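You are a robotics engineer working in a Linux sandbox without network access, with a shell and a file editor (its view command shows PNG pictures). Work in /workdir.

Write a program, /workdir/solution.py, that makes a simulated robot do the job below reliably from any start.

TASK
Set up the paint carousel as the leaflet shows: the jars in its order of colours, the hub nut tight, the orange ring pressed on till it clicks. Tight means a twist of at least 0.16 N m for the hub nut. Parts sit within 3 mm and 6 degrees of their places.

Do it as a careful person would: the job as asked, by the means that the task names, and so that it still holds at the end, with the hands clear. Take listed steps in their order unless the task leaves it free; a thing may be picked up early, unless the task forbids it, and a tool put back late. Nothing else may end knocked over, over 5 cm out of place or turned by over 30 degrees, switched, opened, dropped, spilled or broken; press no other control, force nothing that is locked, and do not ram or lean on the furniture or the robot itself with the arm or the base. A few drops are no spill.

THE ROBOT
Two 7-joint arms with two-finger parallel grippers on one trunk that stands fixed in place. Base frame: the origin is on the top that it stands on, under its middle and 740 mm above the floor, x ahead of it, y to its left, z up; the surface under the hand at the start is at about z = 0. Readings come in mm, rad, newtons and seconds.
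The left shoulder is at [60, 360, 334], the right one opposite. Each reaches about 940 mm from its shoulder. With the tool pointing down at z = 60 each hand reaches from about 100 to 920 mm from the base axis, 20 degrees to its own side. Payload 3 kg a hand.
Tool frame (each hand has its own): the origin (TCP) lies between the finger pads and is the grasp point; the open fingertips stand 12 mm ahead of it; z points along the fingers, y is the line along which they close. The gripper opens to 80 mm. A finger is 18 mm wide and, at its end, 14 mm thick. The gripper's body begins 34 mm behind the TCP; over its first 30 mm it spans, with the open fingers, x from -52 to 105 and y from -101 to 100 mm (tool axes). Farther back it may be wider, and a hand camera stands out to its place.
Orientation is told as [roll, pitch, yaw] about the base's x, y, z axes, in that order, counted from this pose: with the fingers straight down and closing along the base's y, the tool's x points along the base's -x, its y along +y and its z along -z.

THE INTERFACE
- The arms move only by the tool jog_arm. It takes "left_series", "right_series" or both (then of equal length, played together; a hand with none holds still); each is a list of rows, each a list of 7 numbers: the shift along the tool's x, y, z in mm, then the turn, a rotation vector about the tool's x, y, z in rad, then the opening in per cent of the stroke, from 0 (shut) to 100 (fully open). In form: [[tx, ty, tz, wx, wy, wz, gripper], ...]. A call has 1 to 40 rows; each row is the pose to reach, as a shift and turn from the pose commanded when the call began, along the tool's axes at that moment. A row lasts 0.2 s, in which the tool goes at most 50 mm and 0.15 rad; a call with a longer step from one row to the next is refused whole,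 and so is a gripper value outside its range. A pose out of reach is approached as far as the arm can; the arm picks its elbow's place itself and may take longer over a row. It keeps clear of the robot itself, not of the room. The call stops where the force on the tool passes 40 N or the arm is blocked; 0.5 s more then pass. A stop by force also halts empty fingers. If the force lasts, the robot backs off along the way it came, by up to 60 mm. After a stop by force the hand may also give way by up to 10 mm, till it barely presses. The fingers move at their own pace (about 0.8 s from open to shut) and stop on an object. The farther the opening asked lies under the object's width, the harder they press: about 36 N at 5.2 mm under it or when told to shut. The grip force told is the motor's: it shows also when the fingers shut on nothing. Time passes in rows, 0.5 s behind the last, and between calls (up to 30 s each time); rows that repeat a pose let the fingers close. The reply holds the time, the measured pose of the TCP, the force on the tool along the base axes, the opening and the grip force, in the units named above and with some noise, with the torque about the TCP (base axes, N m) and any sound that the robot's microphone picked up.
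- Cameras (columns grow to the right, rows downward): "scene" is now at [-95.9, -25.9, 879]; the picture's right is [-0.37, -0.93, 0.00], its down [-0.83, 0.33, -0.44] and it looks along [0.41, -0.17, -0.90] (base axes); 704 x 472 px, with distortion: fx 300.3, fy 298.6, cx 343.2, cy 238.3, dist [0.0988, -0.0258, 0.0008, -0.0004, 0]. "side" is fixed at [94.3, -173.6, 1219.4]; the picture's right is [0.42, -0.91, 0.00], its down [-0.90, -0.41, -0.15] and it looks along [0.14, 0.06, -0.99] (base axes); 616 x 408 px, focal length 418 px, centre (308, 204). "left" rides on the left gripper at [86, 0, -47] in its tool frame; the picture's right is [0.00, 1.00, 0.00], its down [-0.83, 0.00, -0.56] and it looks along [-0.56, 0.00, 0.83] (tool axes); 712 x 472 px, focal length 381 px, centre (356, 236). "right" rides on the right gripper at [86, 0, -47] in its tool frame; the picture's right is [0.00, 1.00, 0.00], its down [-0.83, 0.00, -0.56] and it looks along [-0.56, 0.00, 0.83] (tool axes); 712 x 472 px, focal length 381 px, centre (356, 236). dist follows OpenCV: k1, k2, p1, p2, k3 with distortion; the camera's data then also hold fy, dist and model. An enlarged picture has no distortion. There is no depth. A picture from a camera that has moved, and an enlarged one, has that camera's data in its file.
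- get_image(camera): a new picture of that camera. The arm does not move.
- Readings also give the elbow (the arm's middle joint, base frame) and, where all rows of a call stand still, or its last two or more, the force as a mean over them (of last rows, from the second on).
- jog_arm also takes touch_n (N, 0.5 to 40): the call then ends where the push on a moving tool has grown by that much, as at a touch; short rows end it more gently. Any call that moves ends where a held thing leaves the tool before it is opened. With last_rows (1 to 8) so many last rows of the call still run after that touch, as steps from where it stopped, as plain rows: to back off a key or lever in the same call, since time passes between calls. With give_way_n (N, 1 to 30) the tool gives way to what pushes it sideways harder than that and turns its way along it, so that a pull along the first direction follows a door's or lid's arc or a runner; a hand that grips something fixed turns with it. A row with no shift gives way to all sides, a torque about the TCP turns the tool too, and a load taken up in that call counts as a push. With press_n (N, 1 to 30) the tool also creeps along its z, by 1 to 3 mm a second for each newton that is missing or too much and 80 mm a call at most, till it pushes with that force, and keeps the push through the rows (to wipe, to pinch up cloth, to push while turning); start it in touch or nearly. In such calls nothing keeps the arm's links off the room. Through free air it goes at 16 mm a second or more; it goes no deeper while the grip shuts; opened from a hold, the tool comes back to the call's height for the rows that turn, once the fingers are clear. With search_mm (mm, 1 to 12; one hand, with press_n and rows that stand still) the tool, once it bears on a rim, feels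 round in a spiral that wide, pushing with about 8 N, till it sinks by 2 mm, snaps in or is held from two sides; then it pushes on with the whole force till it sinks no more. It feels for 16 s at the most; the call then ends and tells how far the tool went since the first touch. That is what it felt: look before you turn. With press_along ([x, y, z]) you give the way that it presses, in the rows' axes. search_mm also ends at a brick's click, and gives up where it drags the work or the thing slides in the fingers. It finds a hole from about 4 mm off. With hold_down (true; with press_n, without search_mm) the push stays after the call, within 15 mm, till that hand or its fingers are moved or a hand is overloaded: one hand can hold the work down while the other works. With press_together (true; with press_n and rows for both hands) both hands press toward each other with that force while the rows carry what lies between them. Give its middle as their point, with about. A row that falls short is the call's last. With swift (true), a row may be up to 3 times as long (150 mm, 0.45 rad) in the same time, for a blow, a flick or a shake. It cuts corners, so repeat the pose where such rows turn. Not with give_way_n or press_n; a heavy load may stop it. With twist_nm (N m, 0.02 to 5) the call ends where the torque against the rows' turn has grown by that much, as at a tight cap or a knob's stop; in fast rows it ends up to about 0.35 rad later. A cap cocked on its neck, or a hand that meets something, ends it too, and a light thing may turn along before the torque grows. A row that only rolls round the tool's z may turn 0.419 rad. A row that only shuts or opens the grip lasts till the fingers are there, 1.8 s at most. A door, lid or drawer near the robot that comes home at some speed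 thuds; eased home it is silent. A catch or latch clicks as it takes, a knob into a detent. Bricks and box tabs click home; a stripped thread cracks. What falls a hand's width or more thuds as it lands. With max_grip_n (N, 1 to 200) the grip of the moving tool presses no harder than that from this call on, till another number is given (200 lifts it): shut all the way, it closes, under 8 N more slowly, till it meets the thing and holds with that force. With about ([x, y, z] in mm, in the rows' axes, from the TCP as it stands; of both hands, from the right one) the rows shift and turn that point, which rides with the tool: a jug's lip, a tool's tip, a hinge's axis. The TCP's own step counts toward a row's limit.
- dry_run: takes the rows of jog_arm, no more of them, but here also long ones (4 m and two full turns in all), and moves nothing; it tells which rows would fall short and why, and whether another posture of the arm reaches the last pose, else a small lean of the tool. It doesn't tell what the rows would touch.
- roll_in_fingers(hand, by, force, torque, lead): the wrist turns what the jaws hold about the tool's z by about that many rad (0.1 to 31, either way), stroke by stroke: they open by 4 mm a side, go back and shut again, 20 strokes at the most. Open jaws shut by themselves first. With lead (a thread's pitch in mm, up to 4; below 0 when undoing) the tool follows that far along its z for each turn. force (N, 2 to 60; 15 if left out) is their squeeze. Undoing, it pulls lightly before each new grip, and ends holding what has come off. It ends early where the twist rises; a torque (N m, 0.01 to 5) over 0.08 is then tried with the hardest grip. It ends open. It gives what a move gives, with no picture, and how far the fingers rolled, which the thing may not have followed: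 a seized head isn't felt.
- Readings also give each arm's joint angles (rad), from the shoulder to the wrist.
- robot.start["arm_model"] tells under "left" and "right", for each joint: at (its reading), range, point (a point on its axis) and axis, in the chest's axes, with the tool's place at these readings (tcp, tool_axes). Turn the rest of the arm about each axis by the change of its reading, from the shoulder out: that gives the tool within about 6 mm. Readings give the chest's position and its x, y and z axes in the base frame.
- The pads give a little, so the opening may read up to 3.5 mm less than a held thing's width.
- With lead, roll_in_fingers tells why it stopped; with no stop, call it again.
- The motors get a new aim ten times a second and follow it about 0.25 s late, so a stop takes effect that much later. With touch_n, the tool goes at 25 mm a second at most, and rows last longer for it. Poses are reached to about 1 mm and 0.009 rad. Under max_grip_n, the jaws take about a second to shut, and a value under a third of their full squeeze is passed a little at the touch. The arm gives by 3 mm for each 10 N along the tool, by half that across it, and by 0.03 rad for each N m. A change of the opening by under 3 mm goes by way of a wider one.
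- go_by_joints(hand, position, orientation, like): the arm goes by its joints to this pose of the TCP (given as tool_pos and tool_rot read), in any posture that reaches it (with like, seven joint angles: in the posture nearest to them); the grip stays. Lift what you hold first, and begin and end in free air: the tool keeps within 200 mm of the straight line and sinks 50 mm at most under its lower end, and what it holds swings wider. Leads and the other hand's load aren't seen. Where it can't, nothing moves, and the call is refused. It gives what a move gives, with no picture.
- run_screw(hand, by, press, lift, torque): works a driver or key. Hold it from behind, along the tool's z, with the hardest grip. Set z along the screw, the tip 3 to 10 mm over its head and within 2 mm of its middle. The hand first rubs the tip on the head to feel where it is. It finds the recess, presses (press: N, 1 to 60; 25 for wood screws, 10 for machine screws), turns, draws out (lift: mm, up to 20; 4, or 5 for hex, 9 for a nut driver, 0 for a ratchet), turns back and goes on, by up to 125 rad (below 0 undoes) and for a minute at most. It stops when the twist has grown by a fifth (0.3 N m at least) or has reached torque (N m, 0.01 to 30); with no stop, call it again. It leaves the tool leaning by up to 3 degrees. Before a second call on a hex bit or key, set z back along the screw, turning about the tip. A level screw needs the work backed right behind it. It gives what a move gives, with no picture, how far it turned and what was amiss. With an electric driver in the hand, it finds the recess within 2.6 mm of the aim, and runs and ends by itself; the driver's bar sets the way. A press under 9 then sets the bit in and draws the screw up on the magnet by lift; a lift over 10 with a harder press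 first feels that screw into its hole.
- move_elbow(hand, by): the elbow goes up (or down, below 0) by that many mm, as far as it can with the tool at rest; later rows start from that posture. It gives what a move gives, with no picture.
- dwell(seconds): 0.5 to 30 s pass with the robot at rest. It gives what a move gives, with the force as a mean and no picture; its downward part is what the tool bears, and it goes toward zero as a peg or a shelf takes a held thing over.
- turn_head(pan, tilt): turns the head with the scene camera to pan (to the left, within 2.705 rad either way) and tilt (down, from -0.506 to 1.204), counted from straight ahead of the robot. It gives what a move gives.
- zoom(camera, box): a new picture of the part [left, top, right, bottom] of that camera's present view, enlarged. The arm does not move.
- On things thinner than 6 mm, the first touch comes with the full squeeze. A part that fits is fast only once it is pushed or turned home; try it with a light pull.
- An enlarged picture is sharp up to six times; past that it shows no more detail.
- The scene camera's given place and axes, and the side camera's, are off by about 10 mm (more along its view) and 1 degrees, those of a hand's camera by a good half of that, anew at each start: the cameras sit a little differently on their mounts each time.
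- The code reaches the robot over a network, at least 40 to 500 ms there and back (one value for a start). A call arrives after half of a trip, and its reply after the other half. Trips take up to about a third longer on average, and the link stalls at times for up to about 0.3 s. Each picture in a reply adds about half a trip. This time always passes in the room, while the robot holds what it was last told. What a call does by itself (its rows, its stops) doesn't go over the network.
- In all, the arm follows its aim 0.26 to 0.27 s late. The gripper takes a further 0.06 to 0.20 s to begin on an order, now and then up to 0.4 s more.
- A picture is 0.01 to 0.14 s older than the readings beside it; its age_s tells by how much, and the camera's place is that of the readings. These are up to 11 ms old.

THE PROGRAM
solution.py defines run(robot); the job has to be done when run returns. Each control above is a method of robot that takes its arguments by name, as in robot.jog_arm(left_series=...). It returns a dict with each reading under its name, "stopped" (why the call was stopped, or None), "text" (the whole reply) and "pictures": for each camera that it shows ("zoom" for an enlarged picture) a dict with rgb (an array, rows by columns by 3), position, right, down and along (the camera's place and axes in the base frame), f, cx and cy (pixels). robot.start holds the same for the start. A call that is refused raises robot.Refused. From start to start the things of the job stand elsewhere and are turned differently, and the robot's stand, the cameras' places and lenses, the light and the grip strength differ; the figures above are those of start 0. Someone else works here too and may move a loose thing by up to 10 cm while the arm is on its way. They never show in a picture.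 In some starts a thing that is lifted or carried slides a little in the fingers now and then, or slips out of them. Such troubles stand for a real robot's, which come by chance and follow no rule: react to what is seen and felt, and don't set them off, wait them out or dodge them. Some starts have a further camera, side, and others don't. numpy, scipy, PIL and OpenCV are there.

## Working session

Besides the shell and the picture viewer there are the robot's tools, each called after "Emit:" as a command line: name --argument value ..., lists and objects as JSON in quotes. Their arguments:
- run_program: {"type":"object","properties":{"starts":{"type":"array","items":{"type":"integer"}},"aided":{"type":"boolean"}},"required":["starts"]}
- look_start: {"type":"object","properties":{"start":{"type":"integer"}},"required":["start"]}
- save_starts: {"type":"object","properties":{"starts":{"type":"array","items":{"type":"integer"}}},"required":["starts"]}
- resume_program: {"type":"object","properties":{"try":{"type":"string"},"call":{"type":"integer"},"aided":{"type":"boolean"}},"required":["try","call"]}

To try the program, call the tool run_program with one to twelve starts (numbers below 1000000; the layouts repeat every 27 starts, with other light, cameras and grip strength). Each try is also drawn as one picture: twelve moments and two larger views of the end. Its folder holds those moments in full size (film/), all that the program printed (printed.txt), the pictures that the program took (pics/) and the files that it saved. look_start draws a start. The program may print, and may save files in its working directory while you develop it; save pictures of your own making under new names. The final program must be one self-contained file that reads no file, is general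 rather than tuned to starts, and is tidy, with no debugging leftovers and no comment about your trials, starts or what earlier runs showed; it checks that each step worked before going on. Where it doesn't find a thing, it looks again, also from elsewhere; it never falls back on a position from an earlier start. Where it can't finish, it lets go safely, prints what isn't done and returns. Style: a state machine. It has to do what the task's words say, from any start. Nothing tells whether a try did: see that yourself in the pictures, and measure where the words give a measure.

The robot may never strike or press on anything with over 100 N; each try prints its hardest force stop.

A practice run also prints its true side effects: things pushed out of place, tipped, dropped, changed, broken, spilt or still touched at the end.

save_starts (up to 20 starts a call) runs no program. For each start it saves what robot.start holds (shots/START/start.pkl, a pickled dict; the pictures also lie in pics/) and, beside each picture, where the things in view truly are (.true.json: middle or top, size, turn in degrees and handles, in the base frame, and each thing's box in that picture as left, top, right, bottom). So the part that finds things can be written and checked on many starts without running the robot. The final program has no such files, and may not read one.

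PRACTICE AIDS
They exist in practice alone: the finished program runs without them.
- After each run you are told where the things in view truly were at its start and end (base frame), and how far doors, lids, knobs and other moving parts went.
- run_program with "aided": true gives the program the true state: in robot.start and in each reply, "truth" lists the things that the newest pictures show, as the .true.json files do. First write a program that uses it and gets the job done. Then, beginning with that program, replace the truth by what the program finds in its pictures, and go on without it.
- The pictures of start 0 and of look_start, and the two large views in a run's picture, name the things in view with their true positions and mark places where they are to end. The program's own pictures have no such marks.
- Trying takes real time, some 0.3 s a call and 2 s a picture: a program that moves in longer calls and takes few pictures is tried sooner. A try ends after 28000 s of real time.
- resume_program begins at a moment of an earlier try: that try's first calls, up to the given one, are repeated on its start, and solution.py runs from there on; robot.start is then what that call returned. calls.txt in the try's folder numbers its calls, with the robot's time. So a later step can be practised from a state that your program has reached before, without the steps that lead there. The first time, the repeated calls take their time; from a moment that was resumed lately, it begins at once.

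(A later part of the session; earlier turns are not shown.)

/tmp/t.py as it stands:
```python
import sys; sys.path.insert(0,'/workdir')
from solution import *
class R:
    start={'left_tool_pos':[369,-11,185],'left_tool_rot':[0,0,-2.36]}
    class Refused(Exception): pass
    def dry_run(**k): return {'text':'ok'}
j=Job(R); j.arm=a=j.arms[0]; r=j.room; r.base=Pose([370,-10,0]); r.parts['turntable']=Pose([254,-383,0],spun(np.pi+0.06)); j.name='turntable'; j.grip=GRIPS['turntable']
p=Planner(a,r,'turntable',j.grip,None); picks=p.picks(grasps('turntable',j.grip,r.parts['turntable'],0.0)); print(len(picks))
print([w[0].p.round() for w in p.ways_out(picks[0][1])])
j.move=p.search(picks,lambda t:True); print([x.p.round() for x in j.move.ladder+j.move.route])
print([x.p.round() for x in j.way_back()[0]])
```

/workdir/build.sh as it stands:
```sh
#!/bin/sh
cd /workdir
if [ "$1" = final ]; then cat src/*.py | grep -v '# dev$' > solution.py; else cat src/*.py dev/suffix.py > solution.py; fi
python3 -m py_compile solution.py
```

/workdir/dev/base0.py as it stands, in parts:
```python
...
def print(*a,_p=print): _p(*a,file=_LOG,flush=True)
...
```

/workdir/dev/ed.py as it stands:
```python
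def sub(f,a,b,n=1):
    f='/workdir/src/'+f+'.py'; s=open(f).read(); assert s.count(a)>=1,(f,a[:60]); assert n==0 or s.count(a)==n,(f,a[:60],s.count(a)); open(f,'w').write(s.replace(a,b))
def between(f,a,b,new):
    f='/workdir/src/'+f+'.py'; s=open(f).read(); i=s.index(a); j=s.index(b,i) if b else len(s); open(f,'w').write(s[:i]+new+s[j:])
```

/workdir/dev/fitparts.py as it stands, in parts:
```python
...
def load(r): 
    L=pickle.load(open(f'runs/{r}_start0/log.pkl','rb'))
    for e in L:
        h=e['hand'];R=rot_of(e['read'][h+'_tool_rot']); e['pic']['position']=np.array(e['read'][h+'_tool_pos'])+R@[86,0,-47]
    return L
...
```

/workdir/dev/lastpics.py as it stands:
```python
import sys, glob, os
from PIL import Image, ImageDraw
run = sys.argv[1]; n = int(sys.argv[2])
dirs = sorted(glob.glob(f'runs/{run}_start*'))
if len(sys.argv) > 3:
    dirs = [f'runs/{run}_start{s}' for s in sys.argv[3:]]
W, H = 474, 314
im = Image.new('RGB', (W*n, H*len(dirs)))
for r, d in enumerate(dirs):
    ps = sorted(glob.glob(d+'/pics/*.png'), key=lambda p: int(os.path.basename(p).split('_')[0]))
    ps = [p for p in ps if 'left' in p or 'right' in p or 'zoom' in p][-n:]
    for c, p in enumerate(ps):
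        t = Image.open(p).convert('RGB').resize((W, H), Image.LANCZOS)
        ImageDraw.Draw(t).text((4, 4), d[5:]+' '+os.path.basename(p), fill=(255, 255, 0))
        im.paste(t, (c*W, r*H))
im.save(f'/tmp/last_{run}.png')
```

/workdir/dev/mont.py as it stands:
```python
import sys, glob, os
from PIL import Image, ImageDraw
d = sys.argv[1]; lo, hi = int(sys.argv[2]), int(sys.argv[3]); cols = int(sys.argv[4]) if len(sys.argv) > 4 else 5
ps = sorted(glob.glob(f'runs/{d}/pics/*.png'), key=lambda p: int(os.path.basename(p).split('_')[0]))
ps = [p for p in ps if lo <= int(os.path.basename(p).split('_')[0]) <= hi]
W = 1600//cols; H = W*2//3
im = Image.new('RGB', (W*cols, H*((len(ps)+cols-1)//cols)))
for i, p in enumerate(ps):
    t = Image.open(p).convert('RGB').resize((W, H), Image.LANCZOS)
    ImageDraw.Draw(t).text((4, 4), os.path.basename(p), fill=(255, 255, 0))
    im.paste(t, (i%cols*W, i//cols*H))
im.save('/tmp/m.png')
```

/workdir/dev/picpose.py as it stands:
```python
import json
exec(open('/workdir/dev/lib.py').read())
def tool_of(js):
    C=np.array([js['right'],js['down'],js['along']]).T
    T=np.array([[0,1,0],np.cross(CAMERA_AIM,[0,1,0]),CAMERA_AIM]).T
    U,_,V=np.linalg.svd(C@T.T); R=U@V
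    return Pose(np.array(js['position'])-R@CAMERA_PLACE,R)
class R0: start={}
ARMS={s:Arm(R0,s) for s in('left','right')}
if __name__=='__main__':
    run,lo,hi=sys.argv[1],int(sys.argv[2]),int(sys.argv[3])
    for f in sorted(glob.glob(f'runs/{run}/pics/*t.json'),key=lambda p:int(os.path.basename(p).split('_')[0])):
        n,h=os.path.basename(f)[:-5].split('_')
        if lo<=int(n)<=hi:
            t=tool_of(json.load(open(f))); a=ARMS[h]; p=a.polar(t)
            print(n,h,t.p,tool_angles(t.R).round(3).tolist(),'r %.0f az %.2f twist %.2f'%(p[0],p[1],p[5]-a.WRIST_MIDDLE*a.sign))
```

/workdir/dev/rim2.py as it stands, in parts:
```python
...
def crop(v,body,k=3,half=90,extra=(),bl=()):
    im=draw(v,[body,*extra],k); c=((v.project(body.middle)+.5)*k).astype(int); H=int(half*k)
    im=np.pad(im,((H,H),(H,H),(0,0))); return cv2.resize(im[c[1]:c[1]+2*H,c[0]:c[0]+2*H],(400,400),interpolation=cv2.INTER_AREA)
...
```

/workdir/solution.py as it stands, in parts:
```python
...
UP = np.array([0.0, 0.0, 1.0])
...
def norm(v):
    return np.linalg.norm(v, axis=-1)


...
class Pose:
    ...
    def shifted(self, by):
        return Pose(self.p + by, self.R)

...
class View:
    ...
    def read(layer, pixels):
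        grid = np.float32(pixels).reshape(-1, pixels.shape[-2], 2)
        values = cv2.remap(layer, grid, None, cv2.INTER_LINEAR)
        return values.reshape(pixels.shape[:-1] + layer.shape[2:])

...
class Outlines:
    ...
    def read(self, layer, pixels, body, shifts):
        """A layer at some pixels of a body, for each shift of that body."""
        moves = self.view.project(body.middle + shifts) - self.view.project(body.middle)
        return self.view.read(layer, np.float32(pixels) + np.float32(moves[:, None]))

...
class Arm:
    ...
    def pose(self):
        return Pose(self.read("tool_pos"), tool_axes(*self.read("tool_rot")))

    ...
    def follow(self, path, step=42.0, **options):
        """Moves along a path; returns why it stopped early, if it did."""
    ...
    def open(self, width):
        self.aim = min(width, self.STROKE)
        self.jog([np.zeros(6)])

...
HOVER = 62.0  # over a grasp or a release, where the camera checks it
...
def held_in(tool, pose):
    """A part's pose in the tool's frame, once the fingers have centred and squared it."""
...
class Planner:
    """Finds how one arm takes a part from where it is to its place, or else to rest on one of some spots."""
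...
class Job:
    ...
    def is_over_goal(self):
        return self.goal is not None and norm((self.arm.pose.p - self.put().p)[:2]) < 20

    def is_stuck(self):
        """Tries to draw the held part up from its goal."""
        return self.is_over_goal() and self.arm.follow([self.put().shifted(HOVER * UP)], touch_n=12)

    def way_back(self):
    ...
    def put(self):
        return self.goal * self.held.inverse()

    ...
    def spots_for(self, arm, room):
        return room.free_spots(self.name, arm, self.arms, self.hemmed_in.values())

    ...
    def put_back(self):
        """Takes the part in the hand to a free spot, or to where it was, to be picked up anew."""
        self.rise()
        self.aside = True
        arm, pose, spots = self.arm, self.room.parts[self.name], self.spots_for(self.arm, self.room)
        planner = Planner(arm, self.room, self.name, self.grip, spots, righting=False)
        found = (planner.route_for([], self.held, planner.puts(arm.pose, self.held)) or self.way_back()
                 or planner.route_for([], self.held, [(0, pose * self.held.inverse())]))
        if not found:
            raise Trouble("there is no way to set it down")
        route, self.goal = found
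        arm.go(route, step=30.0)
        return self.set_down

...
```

Emit:
run_program --starts '[240,218,226,228]'

```text
start 240: the program ran to its end; ended at 1198 s after 748 calls; force stops 0; side effects: none; picture: runs/048_start240/film.png
truly, at the start (base frame, mm): thrust bearing middle [541.0, -195.0, 6.0], turned 122.0 degrees; turntable middle [254.0, -383.0, 16.0], turned -87.0 degrees; red paint jar middle [214.0, 114.0, 21.0], turned -96.0 degrees; orange paint jar middle [240.0, 463.0, 21.0], turned -157.0 degrees; yellow paint jar middle [473.0, -101.0, 21.0], turned -17.0 degrees; green paint jar middle [338.0, 439.0, 21.0], turned 110.0 degrees; teal paint jar middle [214.0, 50.0, 21.0], turned 73.0 degrees; blue paint jar middle [82.0, 79.0, 21.0], turned 124.0 degrees; purple paint jar middle [499.0, 263.0, 21.0], turned -166.0 degrees; pink paint jar middle [428.0, 264.0, 21.0], turned 113.0 degrees; brown paint jar middle [179.0, 408.0, 21.0], turned -71.0 degrees; black paint jar middle [323.0, 243.0, 21.0], turned -16.0 degrees; grey paint jar middle [289.0, 326.0, 21.0], turned 58.0 degrees; white paint jar middle [542.0, 106.0, 21.0], turned -106.0 degrees; rinse cup middle [532.0, -12.0, 28.0], turned 6.0 degrees; brush scrubber middle [451.0, 87.0, 24.0], turned -114.0 degrees
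truly, at the end (base frame, mm): thrust bearing middle [370.0, -10.0, 51.0], turned -149.0 degrees; turntable middle [370.0, -10.0, 73.0], turned -90.0 degrees; red paint jar middle [281.0, -11.0, 83.0], turned -82.0 degrees; orange paint jar middle [293.0, -55.0, 83.0], turned 97.0 degrees; yellow paint jar middle [326.0, -86.0, 83.0], turned -33.0 degrees; green paint jar middle [370.0, -98.0, 83.0], turned 50.0 degrees; teal paint jar middle [414.0, -87.0, 83.0], turned 133.0 degrees; blue paint jar middle [446.0, -54.0, 83.0], turned -40.0 degrees; purple paint jar middle [457.0, -10.0, 83.0], turned 120.0 degrees; pink paint jar middle [446.0, 33.0, 83.0], turned 101.0 degrees; brown paint jar middle [414.0, 66.0, 83.0], turned -85.0 degrees; black paint jar middle [369.0, 77.0, 83.0], turned 29.0 degrees; grey paint jar middle [326.0, 65.0, 83.0], turned 131.0 degrees; white paint jar middle [294.0, 34.0, 83.0], turned -60.0 degrees; rinse cup middle [335.0, -186.0, 33.0], turned 63.0 degrees; brush scrubber middle [334.0, -185.0, 33.0], turned 123.0 degrees
All parts are in their places.

start 218: the program ran to its end; ended at 1297 s after 885 calls; force stops 0; side effects: none; picture: runs/048_start218/film.png
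truly, at the start (base frame, mm): thrust bearing middle [146.0, -18.0, 6.0], turned 55.0 degrees; turntable middle [325.0, -458.0, 16.0], turned -61.0 degrees; red paint jar middle [333.0, 315.0, 21.0], turned -146.0 degrees; orange paint jar middle [511.0, -171.0, 21.0], turned -133.0 degrees; yellow paint jar middle [195.0, -120.0, 21.0], turned -91.0 degrees; green paint jar middle [79.0, 97.0, 21.0], turned -69.0 degrees; teal paint jar middle [361.0, 393.0, 21.0], turned -74.0 degrees; blue paint jar middle [324.0, 165.0, 21.0], turned -126.0 degrees; purple paint jar middle [533.0, 433.0, 21.0], turned -165.0 degrees; pink paint jar middle [142.0, 266.0, 21.0], turned 104.0 degrees; brown paint jar middle [536.0, 165.0, 21.0], turned 162.0 degrees; black paint jar middle [444.0, 331.0, 21.0], turned 99.0 degrees; grey paint jar middle [148.0, 62.0, 21.0], turned -75.0 degrees; white paint jar middle [228.0, 242.0, 21.0], turned 25.0 degrees; rinse cup middle [542.0, 64.0, 28.0], turned 104.0 degrees; brush scrubber middle [393.0, 143.0, 24.0], turned 174.0 degrees
truly, at the end (base frame, mm): thrust bearing middle [370.0, -10.0, 51.0], turned 100.0 degrees; turntable middle [370.0, -10.0, 73.0], turned -90.0 degrees; red paint jar middle [281.0, -10.0, 83.0], turned -147.0 degrees; orange paint jar middle [293.0, -54.0, 83.0], turned -119.0 degrees; yellow paint jar middle [325.0, -87.0, 83.0], turned -31.0 degrees; green paint jar middle [369.0, -98.0, 83.0], turned -107.0 degrees; teal paint jar middle [413.0, -86.0, 83.0], turned -163.0 degrees; blue paint jar middle [446.0, -54.0, 83.0], turned -156.0 degrees; purple paint jar middle [457.0, -11.0, 83.0], turned 136.0 degrees; pink paint jar middle [446.0, 33.0, 83.0], turned 137.0 degrees; brown paint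 jar middle [414.0, 65.0, 83.0], turned 73.0 degrees; black paint jar middle [370.0, 77.0, 83.0], turned 131.0 degrees; grey paint jar middle [326.0, 65.0, 83.0], turned -82.0 degrees; white paint jar middle [294.0, 33.0, 83.0], turned -20.0 degrees; rinse cup middle [335.0, -185.0, 33.0], turned -77.0 degrees; brush scrubber middle [335.0, -186.0, 33.0], turned 49.0 degrees
nut: the right arm was stopped: stopped in row 10 (right hand): the held thing left the tool; the commanded pose is now the measured one
green: the right arm was stopped: stopped in row 5 (right hand): the held thing left the tool; the commanded pose is now the measured one
black: the left arm was stopped: stopped in row 5 (left hand): the held thing left the tool; the commanded pose is now the measured one
grey: the right arm was stopped: stopped in row 5 (right hand): the held thing left the tool; the commanded pose is now the measured one
All parts are in their places.

start 226: the program ran to its end; ended at 1671 s after 1030 calls; force stops 0; side effects: none; picture: runs/048_start226/film.png
truly, at the start (base frame, mm): thrust bearing middle [171.0, -214.0, 6.0], turned -98.0 degrees; turntable middle [336.0, -563.0, 16.0], turned 117.0 degrees; red paint jar middle [62.0, 233.0, 21.0], turned 91.0 degrees; orange paint jar middle [172.0, -143.0, 21.0], turned -145.0 degrees; yellow paint jar middle [421.0, -233.0, 21.0], turned 80.0 degrees; green paint jar middle [319.0, -5.0, 21.0], turned -179.0 degrees; teal paint jar middle [112.0, -133.0, 21.0], turned -5.0 degrees; blue paint jar middle [528.0, -26.0, 21.0], turned -50.0 degrees; purple paint jar middle [261.0, 202.0, 21.0], turned -165.0 degrees; pink paint jar middle [57.0, -75.0, 21.0], turned 3.0 degrees; brown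 paint jar middle [485.0, 202.0, 21.0], turned 173.0 degrees; black paint jar middle [186.0, 117.0, 21.0], turned 36.0 degrees; grey paint jar middle [489.0, 311.0, 21.0], turned -146.0 degrees; white paint jar middle [171.0, -53.0, 21.0], turned 127.0 degrees; rinse cup middle [373.0, 160.0, 28.0], turned 95.0 degrees; brush scrubber middle [438.0, -129.0, 24.0], turned -151.0 degrees
truly, at the end (base frame, mm): thrust bearing middle [320.0, -160.0, 51.0], turned -83.0 degrees; turntable middle [320.0, -160.0, 73.0], turned -90.0 degrees; red paint jar middle [232.0, -161.0, 83.0], turned 137.0 degrees; orange paint jar middle [244.0, -205.0, 83.0], turned -40.0 degrees; yellow paint jar middle [277.0, -237.0, 83.0], turned 111.0 degrees; green paint jar middle [320.0, -248.0, 83.0], turned 92.0 degrees; teal paint jar middle [364.0, -236.0, 83.0], turned 25.0 degrees; blue paint jar middle [397.0, -203.0, 83.0], turned -95.0 degrees; purple paint jar middle [408.0, -160.0, 83.0], turned 151.0 degrees; pink paint jar middle [396.0, -115.0, 83.0], turned 103.0 degrees; brown paint jar middle [364.0, -84.0, 83.0], turned 159.0 degrees; black paint jar middle [320.0, -73.0, 83.0], turned 51.0 degrees; grey paint jar middle [276.0, -85.0, 83.0], turned 109.0 degrees; white paint jar middle [244.0, -117.0, 83.0], turned 142.0 degrees; rinse cup middle [285.0, -336.0, 33.0], turned -39.0 degrees; brush scrubber middle [286.0, -334.0, 33.0], turned -50.0 degrees
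yellow: it met something on its way down to the table
yellow: it met something on its way down to the table
yellow: it met something on its way down to the table
yellow: it met something on its way down to the table
yellow: it met something on its way down to the table
yellow: it met something on its way down to the table
yellow: it met something on its way down to the table
yellow: it met something on its way down to the table
yellow: it met something on its way down to the table
pink: it is no longer where it was
nut: the right arm was stopped: stopped in row 5 (right hand): the held thing left the tool; the commanded pose is now the measured one
scrubber: the left arm was stopped: stopped in row 27 (left hand): the held thing left the tool; the commanded pose is now the measured one
All parts are in their places.

start 228: the program ran to its end; ended at 1309 s after 868 calls; force stops 0; side effects: none; picture: runs/048_start228/film.png
truly, at the start (base frame, mm): thrust bearing middle [523.0, -125.0, 6.0], turned -142.0 degrees; turntable middle [357.0, -424.0, 16.0], turned 51.0 degrees; red paint jar middle [320.0, 290.0, 21.0], turned 77.0 degrees; orange paint jar middle [566.0, 28.0, 21.0], turned -11.0 degrees; yellow paint jar middle [382.0, 101.0, 21.0], turned 89.0 degrees; green paint jar middle [488.0, 378.0, 21.0], turned 39.0 degrees; teal paint jar middle [476.0, 218.0, 21.0], turned 148.0 degrees; blue paint jar middle [402.0, 331.0, 21.0], turned -66.0 degrees; purple paint jar middle [330.0, 416.0, 21.0], turned 77.0 degrees; pink paint jar middle [186.0, 235.0, 21.0], turned -57.0 degrees; brown paint jar middle [261.0, 322.0, 21.0], turned 162.0 degrees; black paint jar middle [236.0, 17.0, 21.0], turned -93.0 degrees; grey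 paint jar middle [135.0, 45.0, 21.0], turned -162.0 degrees; white paint jar middle [570.0, 143.0, 21.0], turned -177.0 degrees; rinse cup middle [557.0, 284.0, 28.0], turned 35.0 degrees; brush scrubber middle [364.0, 200.0, 24.0], turned -97.0 degrees
truly, at the end (base frame, mm): thrust bearing middle [370.0, -9.0, 51.0], turned -158.0 degrees; turntable middle [370.0, -10.0, 73.0], turned -90.0 degrees; red paint jar middle [282.0, -10.0, 83.0], turned 62.0 degrees; orange paint jar middle [293.0, -54.0, 83.0], turned 124.0 degrees; yellow paint jar middle [326.0, -86.0, 83.0], turned 28.0 degrees; green paint jar middle [369.0, -99.0, 83.0], turned 39.0 degrees; teal paint jar middle [414.0, -87.0, 83.0], turned 88.0 degrees; blue paint jar middle [446.0, -54.0, 83.0], turned -140.0 degrees; purple paint jar middle [457.0, -10.0, 83.0], turned 19.0 degrees; pink paint jar middle [446.0, 34.0, 83.0], turned -86.0 degrees; brown paint jar middle [413.0, 65.0, 83.0], turned 178.0 degrees; black paint jar middle [369.0, 78.0, 83.0], turned -168.0 degrees; grey paint jar middle [326.0, 66.0, 83.0], turned 168.0 degrees; white paint jar middle [293.0, 34.0, 83.0], turned 93.0 degrees; rinse cup middle [335.0, -184.0, 33.0], turned 111.0 degrees; brush scrubber middle [337.0, -183.0, 33.0], turned -127.0 degrees
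turntable: the right arm was stopped: stopped in row 7 (right hand): the held thing left the tool; the commanded pose is now the measured one
turntable: the fingers met something on their way down
turntable: the right arm was stopped: stopped in row 13 (right hand): the held thing left the tool; the commanded pose is now the measured one
nut: the right arm was stopped: stopped in row 2 (right hand): the held thing left the tool; the commanded pose is now the measured one
nut: the right arm was stopped: stopped in row 5 (right hand): the held thing left the tool; the commanded pose is now the measured one
All parts are in their places.
```

```bash
cd /workdir && (timeout 150 python3 dev/endcheck.py 046_start210,370,-110 046_start212,270,-10 046_start209,370,-160 > /tmp/e1 2>&1 & timeout 150 python3 dev/endcheck.py 048_start240,370,-10 048_start218,370,-10 048_start226,320,-160 048_start228,370,-10 > /tmp/e2 2>&1; python3 dev/lastpics.py 046 2 210 212 209; python3 dev/lastpics.py 048 2; wait); cat /tmp/e1 /tmp/e2; python3 dev/picpose.py 048_start226 60 330; python3 dev/mont.py 048_start226 60 330 6
```

```text
046_start210 3 sponge [0.7, -0.0, -0.2] lean 2.7 turn 0.3 q 0.70 | ring [0.7, -0.2, 0.1] lean 0.9 q 0.77 | nut [-0.4, 0.3, -0.2] lean 2.5 q 0.78
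046_start212 3 sponge [1.0, -0.6, -0.6] lean 5.8 turn 0.6 q 0.67 | ring [0.6, 0.4, -0.2] lean 0.5 q 0.77 | nut [0.5, 1.2, -0.8] lean 5.2 q 0.65
046_start209 3 sponge [0.5, 0.4, -0.3] lean 5.1 turn 0.7 q 0.67 | ring [0.3, -0.5, -0.1] lean 0.6 q 0.73 | nut [-0.3, -1.0, 0.4] lean 4.7 q 0.76
048_start240 3 sponge [-0.3, 0.5, 0.2] lean 2.6 turn -0.2 q 0.76 | ring [-0.4, 0.2, 0.3] lean 0.2 q 0.74 | nut [0.7, 0.9, -0.6] lean 0.9 q 0.80
048_start218 3 sponge [0.8, 0.0, 0.5] lean 3.2 turn 0.1 q 0.69 | ring [-0.4, -0.5, -0.2] lean 1.1 q 0.60 | nut [-0.9, -0.2, -1.7] lean 3.3 q 0.73
048_start226 3 sponge [0.4, -1.5, -0.3] lean 4.9 turn -0.7 q 0.58 | ring [0.1, 0.1, 0.4] lean 0.6 q 0.69 | nut [0.2, 0.6, 0.3] lean 2.6 q 0.73
048_start228 3 sponge [1.2, -3.6, -3.7] lean 5.9 turn -1.1 q 0.73 | ring [0.3, 0.9, -0.1] lean 0.8 q 0.79 | nut [0.6, -0.2, 0.2] lean 2.3 q 0.81
061 left [ 172.01 -214.76   16.6 ] [-0.0, 0.001, -2.096] r 586 az -1.38 twist 0.07
065 left [ 321.14 -161.94  130.15] [-0.003, 0.004, -1.833] r 584 az -1.11 twist 0.06
072 left [ 320.51 -161.23  129.82] [0.0, -0.0, -1.831] r 583 az -1.11 twist 0.06
084 left [401.17 -49.11  79.72] [-0.003, -0.0, -1.309] r 533 az -0.88 twist 0.35
090 left [401.33 -50.03  17.82] [0.004, -0.005, -1.308] r 534 az -0.88 twist 0.35
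094 left [499.74  98.78  80.65] [0.001, 0.003, -1.049] r 511 az -0.54 twist 0.27
101 left [499.47  99.89  79.47] [-0.002, -0.008, -1.049] r 511 az -0.53 twist 0.27
122 left [ 73.64 183.93  71.38] [-0.005, 0.902, -1.315] r 177 az -1.49 twist 0.96
128 left [ 62.16 230.59  33.62] [-0.001, 0.9, -1.309] r 129 az -1.55 twist 1.03
132 left [360.36 319.88  96.08] [0.002, 0.896, 0.523] r 303 az -0.13 twist 1.44
139 left [360.14 318.81  94.74] [-0.001, 0.898, 0.527] r 303 az -0.14 twist 1.45
150 left [ 171.62 -144.24   95.63] [-0.001, 0.002, 2.616] r 516 az -1.35 twist -1.53
155 left [ 170.6  -143.85   33.72] [-0.0, -0.004, 2.62] r 516 az -1.35 twist -1.52
159 left [221.74  18.09  96.88] [-0.0, 0.003, -2.103] r 378 az -1.13 twist -0.19
166 left [220.61  18.77  95.73] [-0.001, -0.004, -2.094] r 377 az -1.13 twist -0.18
178 right [ 421.74 -233.46   95.07] [-0.002, -0.001, 0.0] r 383 az 0.34 twist -1.12
184 right [ 420.84 -232.58   34.57] [-0.003, -0.001, 0.001] r 383 az 0.34 twist -1.12
187 right [ 460.36 -280.5    96.53] [0.001, -0.003, 0.524] r 408 az 0.20 twist -0.46
264 right [ 459.26 -280.04  148.48] [-0.001, -0.002, 0.524] r 407 az 0.20 twist -0.46
275 left [ 112.94 -135.43   94.85] [0.003, 0.003, 2.883] r 498 az -1.46 twist -1.15
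281 left [ 111.02 -134.51   34.26] [-0.006, 0.003, 2.885] r 497 az -1.47 twist -1.15
284 left [420.36 256.65  93.71] [0.003, 0.001, -1.574] r 375 az -0.28 twist -0.51
291 left [420.81 258.68  96.16] [0.0, 0.002, -1.568] r 375 az -0.27 twist -0.51
308 left [ 62.66 -82.99  95.39] [0.004, -0.151, 2.356] r 443 az -1.56 twist -1.58
315 left [251.5   35.61 257.55] [-0.0, -0.298, -2.617] r 377 az -1.04 twist -0.79
320 left [ 251.73 -189.38  256.72] [-0.001, -0.302, 2.618] r 582 az -1.24 twist -1.65
323 left [137.67 -40.05 210.32] [0.001, -0.3, -2.613] r 408 az -1.38 twist -0.45
```

View /tmp/last_046.png

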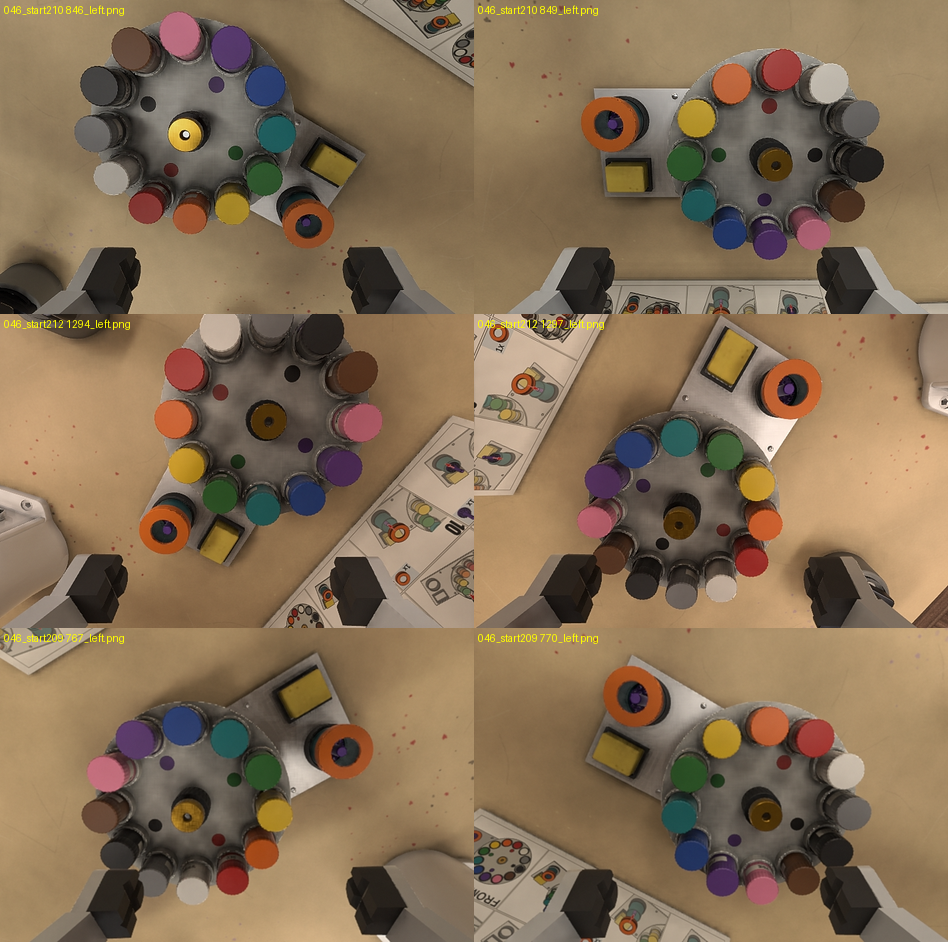

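View /tmp/last_048.png

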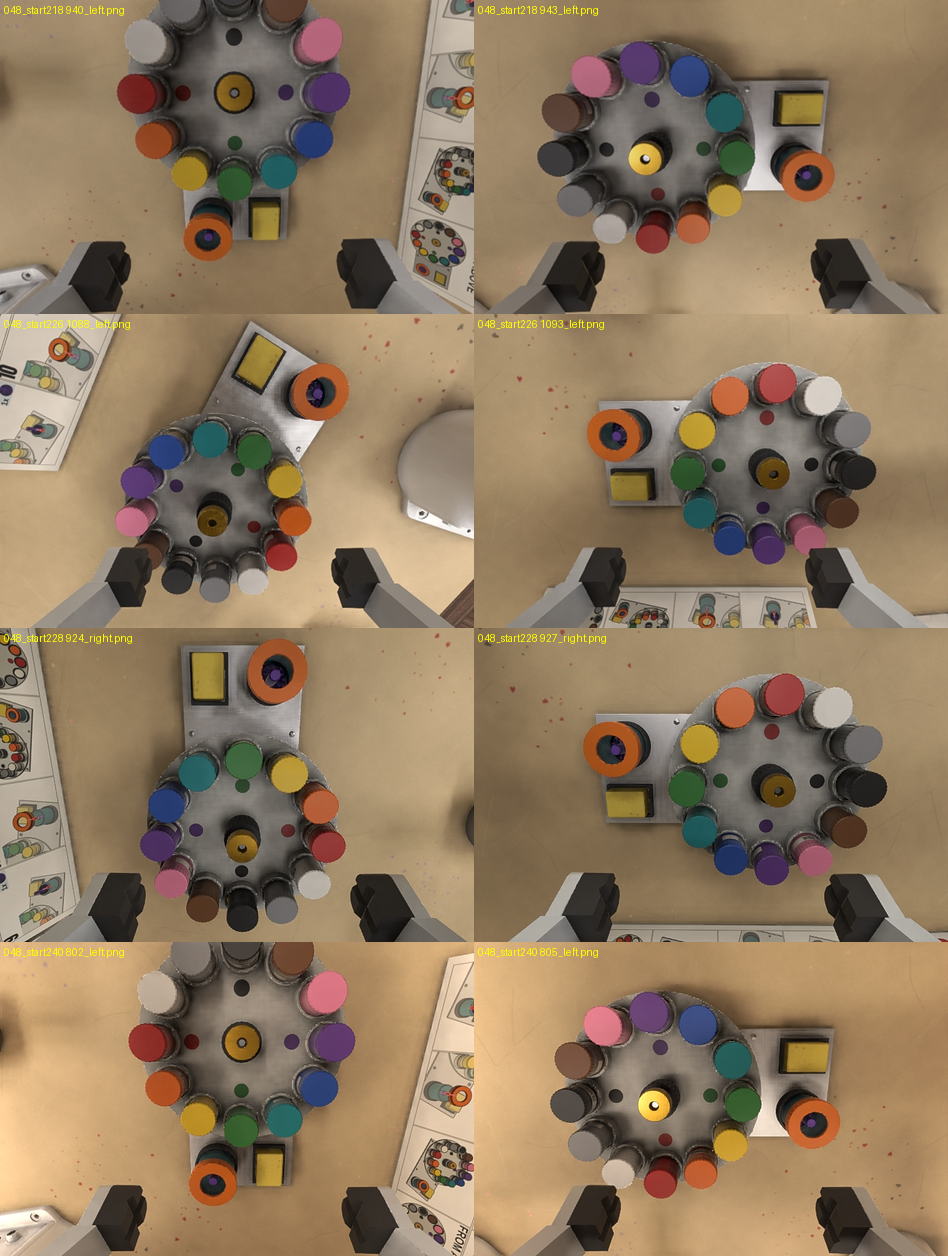

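View /tmp/m.png

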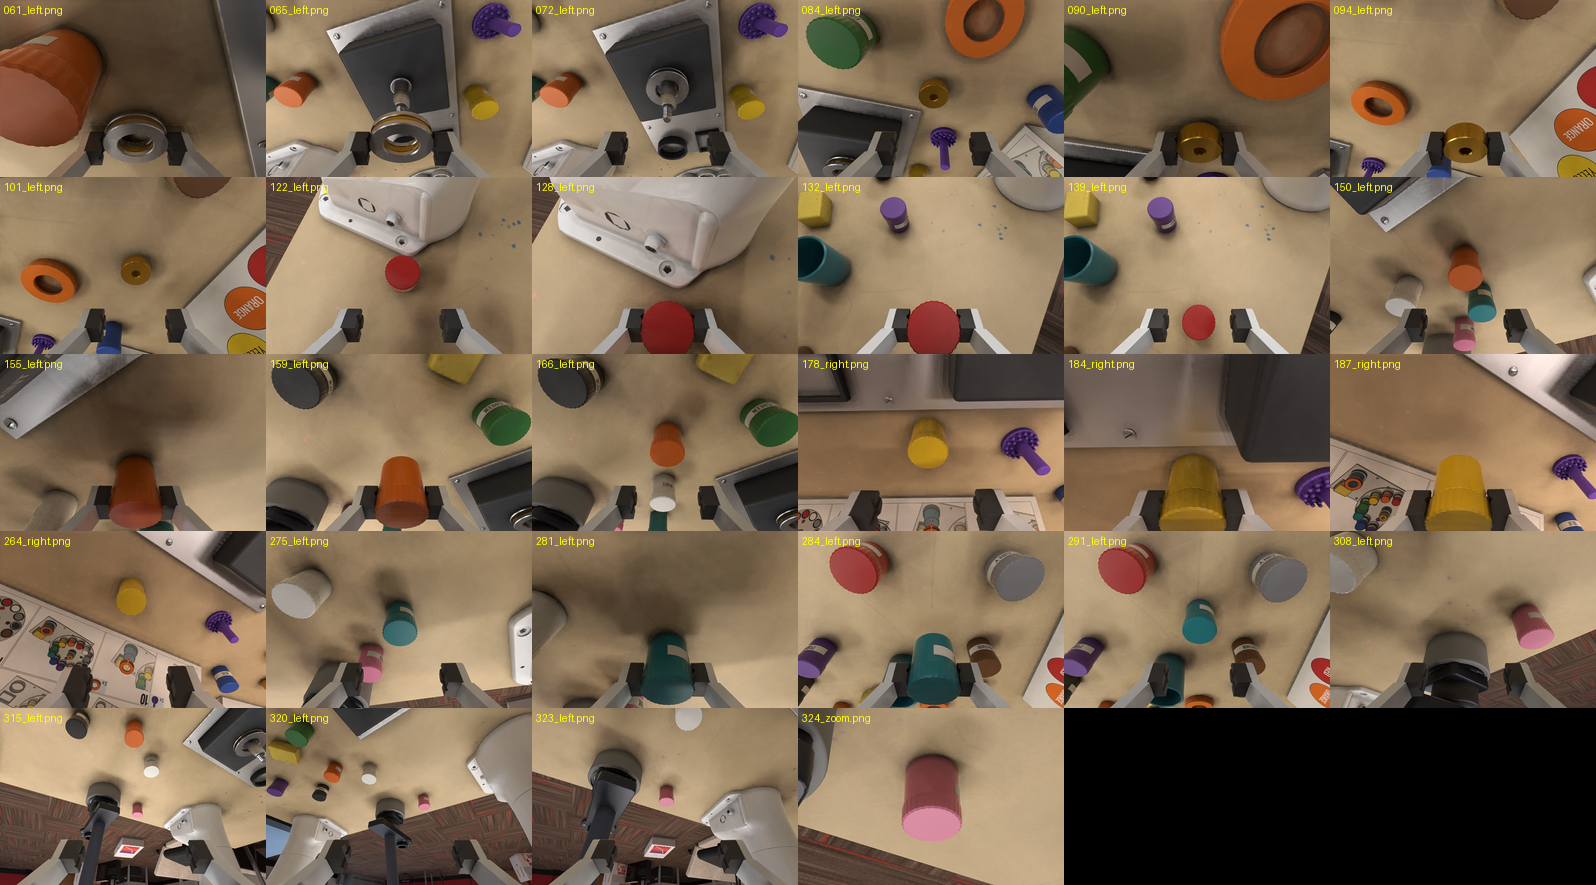

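```bash
cd /workdir && python3 - <<'E'
exec(open('dev/ed.py').read())
sub('h_job','''        """Tries to draw the held part up from its goal."""
        return self.is_over_goal() and self.arm.follow([self.put().shifted(HOVER * UP)], touch_n=12)
''','''        """Tries to draw the held part up from its goal; in the air over a free spot nothing can hold it."""
        stopped = self.is_over_goal() and self.arm.follow([self.put().shifted(HOVER * UP)], touch_n=12)
        return stopped and not (self.aside and self.arm.pose.p[2] - self.put().p[2] > 25)
''')
sub('h_job','''        arm, pose, spots = self.arm, self.room.parts[self.name], self.spots_for(self.arm, self.room)
        planner = Planner(arm, self.room, self.name, self.grip, spots, righting=False)
''','''        arm, room, pose = self.arm, self.room, self.room.parts[self.name]
        spots = [spot for spot in self.spots_for(arm, room) if all(norm(spot - other) > 60 for other in room.shunned)]
        planner = Planner(arm, room, self.name, self.grip, spots, righting=False)
''')
E
./build.sh final && awk 'length>120' solution.py | wc -l && cat /tmp/t.py - > /tmp/t2.py <<'E'
j.held=held_in(j.move.ladder[2],r.parts['turntable']); j.goal=j.move.goal
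a.go=lambda *x,**k:None; a.follow=lambda *x,**k:'stop'
print('stuck at place',j.is_stuck()); j.aside=True; print('stuck in air',j.is_stuck())
j.spots_for=lambda *x:[np.array([400.,300,0])]
for sh in ([],[np.array([400.,310,0])]):
    r.shunned=sh; print(j.put_back().__name__,j.goal.p.round())
E
python3 /tmp/t2.py | tail -4; cp solution.py dev/final_049.py; python3 - <<'E'
exec(open('/workdir/dev/picpose.py').read().split("if __name__")[0])
from PIL import ImageDraw
L=[('048_start228',370,-10),('048_start226',320,-160),('046_start212',270,-10),('046_start209',370,-160),('048_start240',370,-10),('040_start14',370,-110)]
M=Image.new('RGB',(1440,960))
for i,(run,x,y) in enumerate(L):
    fs=[f for f in sorted(glob.glob(f'runs/{run}/pics/*t.json'),key=lambda p:int(os.path.basename(p).split('_')[0])) if norm(tool_of(json.load(open(f))).p-[x+40,y-175,90])<16]
    if fs:
        im=Image.open(fs[-1][:-4]+'png').convert('RGB').crop((236,130,476,370)).resize((480,480)); ImageDraw.Draw(im).text((4,4),run,fill='red'); M.paste(im,(i%3*480,i//3*480))
M.save('/tmp/sp.png')
E
```

```text
0
stuck at place True
stuck in air False
set_down [400. 300.   0.]
set_down [ 299. -388.    0.]
```

View /tmp/sp.png

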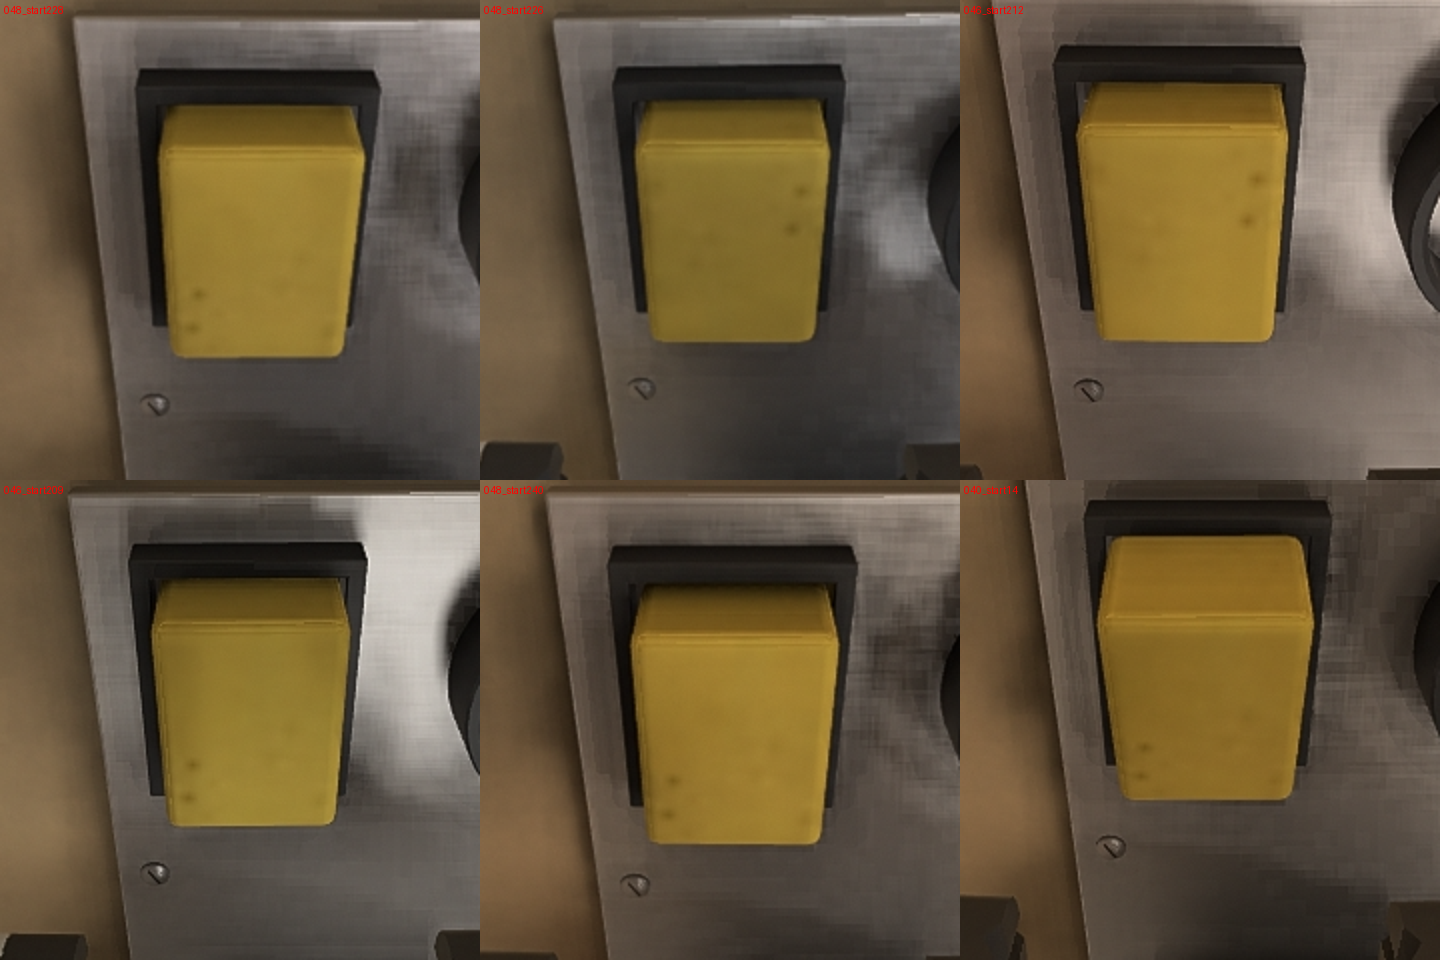

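Emit:
run_program --starts '[226,229]'

```text
start 226: the program ran to its end; ended at 1421 s after 836 calls; force stops 0; side effects: none; picture: runs/049_start226/film.png
truly, at the start (base frame, mm): thrust bearing middle [171.0, -214.0, 6.0], turned -98.0 degrees; turntable middle [336.0, -563.0, 16.0], turned 117.0 degrees; red paint jar middle [62.0, 233.0, 21.0], turned 91.0 degrees; orange paint jar middle [172.0, -143.0, 21.0], turned -145.0 degrees; yellow paint jar middle [421.0, -233.0, 21.0], turned 80.0 degrees; green paint jar middle [319.0, -5.0, 21.0], turned -179.0 degrees; teal paint jar middle [112.0, -133.0, 21.0], turned -5.0 degrees; blue paint jar middle [528.0, -26.0, 21.0], turned -50.0 degrees; purple paint jar middle [261.0, 202.0, 21.0], turned -165.0 degrees; pink paint jar middle [57.0, -75.0, 21.0], turned 3.0 degrees; brown paint jar middle [485.0, 202.0, 21.0], turned 173.0 degrees; black paint jar middle [186.0, 117.0, 21.0], turned 36.0 degrees; grey paint jar middle [489.0, 311.0, 21.0], turned -146.0 degrees; white paint jar middle [171.0, -53.0, 21.0], turned 127.0 degrees; rinse cup middle [373.0, 160.0, 28.0], turned 95.0 degrees; brush scrubber middle [438.0, -129.0, 24.0], turned -151.0 degrees
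truly, at the end (base frame, mm): thrust bearing middle [320.0, -160.0, 51.0], turned -82.0 degrees; turntable middle [320.0, -160.0, 73.0], turned -90.0 degrees; red paint jar middle [231.0, -160.0, 83.0], turned -115.0 degrees; orange paint jar middle [244.0, -203.0, 83.0], turned -41.0 degrees; yellow paint jar middle [276.0, -237.0, 83.0], turned 109.0 degrees; green paint jar middle [319.0, -248.0, 83.0], turned 91.0 degrees; teal paint jar middle [364.0, -237.0, 83.0], turned -6.0 degrees; blue paint jar middle [396.0, -204.0, 83.0], turned -95.0 degrees; purple paint jar middle [407.0, -161.0, 83.0], turned 166.0 degrees; pink paint jar middle [396.0, -117.0, 83.0], turned 93.0 degrees; brown paint jar middle [364.0, -85.0, 83.0], turned 143.0 degrees; black paint jar middle [320.0, -73.0, 83.0], turned 66.0 degrees; grey paint jar middle [277.0, -84.0, 83.0], turned 109.0 degrees; white paint jar middle [244.0, -115.0, 83.0], turned 142.0 degrees; rinse cup middle [285.0, -335.0, 33.0], turned -56.0 degrees; brush scrubber middle [286.0, -335.0, 33.0], turned 70.0 degrees
red: it is no longer where it was
All parts are in their places.

start 229: the program ran to its end; ended at 2030 s after 1360 calls; force stops 0; side effects: none; picture: runs/049_start229/film.png
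truly, at the start (base frame, mm): thrust bearing middle [176.0, -67.0, 6.0], turned 2.0 degrees; turntable middle [341.0, -301.0, 16.0], turned -145.0 degrees; red paint jar middle [245.0, 412.0, 21.0], turned 171.0 degrees; yellow paint jar middle [178.0, -2.0, 21.0], turned 123.0 degrees; green paint jar middle [509.0, 193.0, 21.0], turned -86.0 degrees; teal paint jar middle [72.0, 59.0, 21.0], turned -105.0 degrees; blue paint jar middle [105.0, -62.0, 21.0], turned 123.0 degrees; purple paint jar middle [316.0, 188.0, 21.0], turned 69.0 degrees; pink paint jar middle [374.0, 332.0, 21.0], turned -2.0 degrees; brown paint jar middle [467.0, 251.0, 21.0], turned -172.0 degrees; black paint jar middle [292.0, 292.0, 21.0], turned -30.0 degrees; grey paint jar middle [466.0, -62.0, 21.0], turned 155.0 degrees; white paint jar middle [373.0, 265.0, 21.0], turned -12.0 degrees; rinse cup middle [341.0, 532.0, 28.0], turned -49.0 degrees; brush scrubber middle [206.0, 175.0, 24.0], turned -177.0 degrees; blotting block middle [470.0, 29.0, 13.0], turned 21.0 degrees
truly, at the end (base frame, mm): thrust bearing middle [321.0, 40.0, 51.0], turned 31.0 degrees; turntable middle [319.0, 40.0, 73.0], turned -90.0 degrees; red paint jar middle [231.0, 40.0, 83.0], turned 81.0 degrees; orange paint jar middle [242.0, -4.0, 83.0], turned 147.0 degrees; yellow paint jar middle [275.0, -37.0, 83.0], turned 91.0 degrees; green paint jar middle [319.0, -48.0, 83.0], turned -87.0 degrees; teal paint jar middle [363.0, -36.0, 83.0], turned -59.0 degrees; blue paint jar middle [395.0, -4.0, 83.0], turned -26.0 degrees; purple paint jar middle [407.0, 40.0, 83.0], turned 53.0 degrees; pink paint jar middle [395.0, 83.0, 83.0], turned 19.0 degrees; brown paint jar middle [364.0,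 115.0, 83.0], turned -126.0 degrees; black paint jar middle [319.0, 128.0, 83.0], turned 14.0 degrees; grey paint jar middle [276.0, 117.0, 83.0], turned -146.0 degrees; white paint jar middle [244.0, 85.0, 83.0], turned -73.0 degrees; rinse cup middle [285.0, -135.0, 33.0], turned 81.0 degrees; brush scrubber middle [285.0, -136.0, 33.0], turned 153.0 degrees
teal: the right arm was stopped: stopped in row 11 (right hand): the held thing left the tool; the commanded pose is now the measured one
pink: the left arm was stopped: stopped in row 5 (left hand): the held thing left the tool; the commanded pose is now the measured one
brown: the left arm was stopped: stopped in row 5 (left hand): the held thing left the tool; the commanded pose is now the measured one
cup: the left arm was stopped: stopped in row 5 (left hand): the held thing left the tool; the commanded pose is now the measured one
cup: the left arm was stopped: stopped in row 4 (left hand): the held thing left the tool; the commanded pose is now the measured one
All parts are in their places.
```

```bash
cd /workdir && cmp solution.py dev/final_049.py && echo same; (timeout 25 python3 dev/endcheck.py 049_start226,320,-160 & timeout 25 python3 dev/endcheck.py 049_start229,320,40; wait); python3 dev/lastpics.py 049 2
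```

```text
same
049_start226 3 sponge [1.4, -0.1, -0.0] lean 5.8 turn 0.3 q 0.58 | ring [0.4, 0.1, 0.3] lean 0.4 q 0.73 | nut [0.2, 1.7, -0.3] lean 8.9 q 0.61
049_start229 3 sponge [-1.0, -0.1, 1.4] lean 2.7 turn -0.0 q 0.70 | ring [0.2, 0.3, 0.6] lean 0.8 q 0.67 | nut [0.1, 0.9, -0.5] lean 1.4 q 0.79
```

View /tmp/last_049.png

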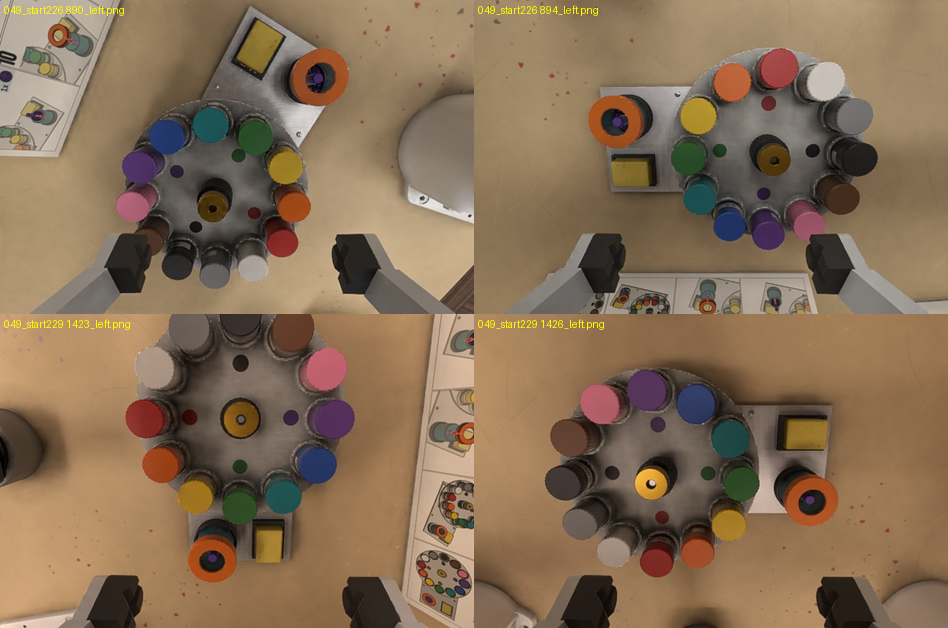

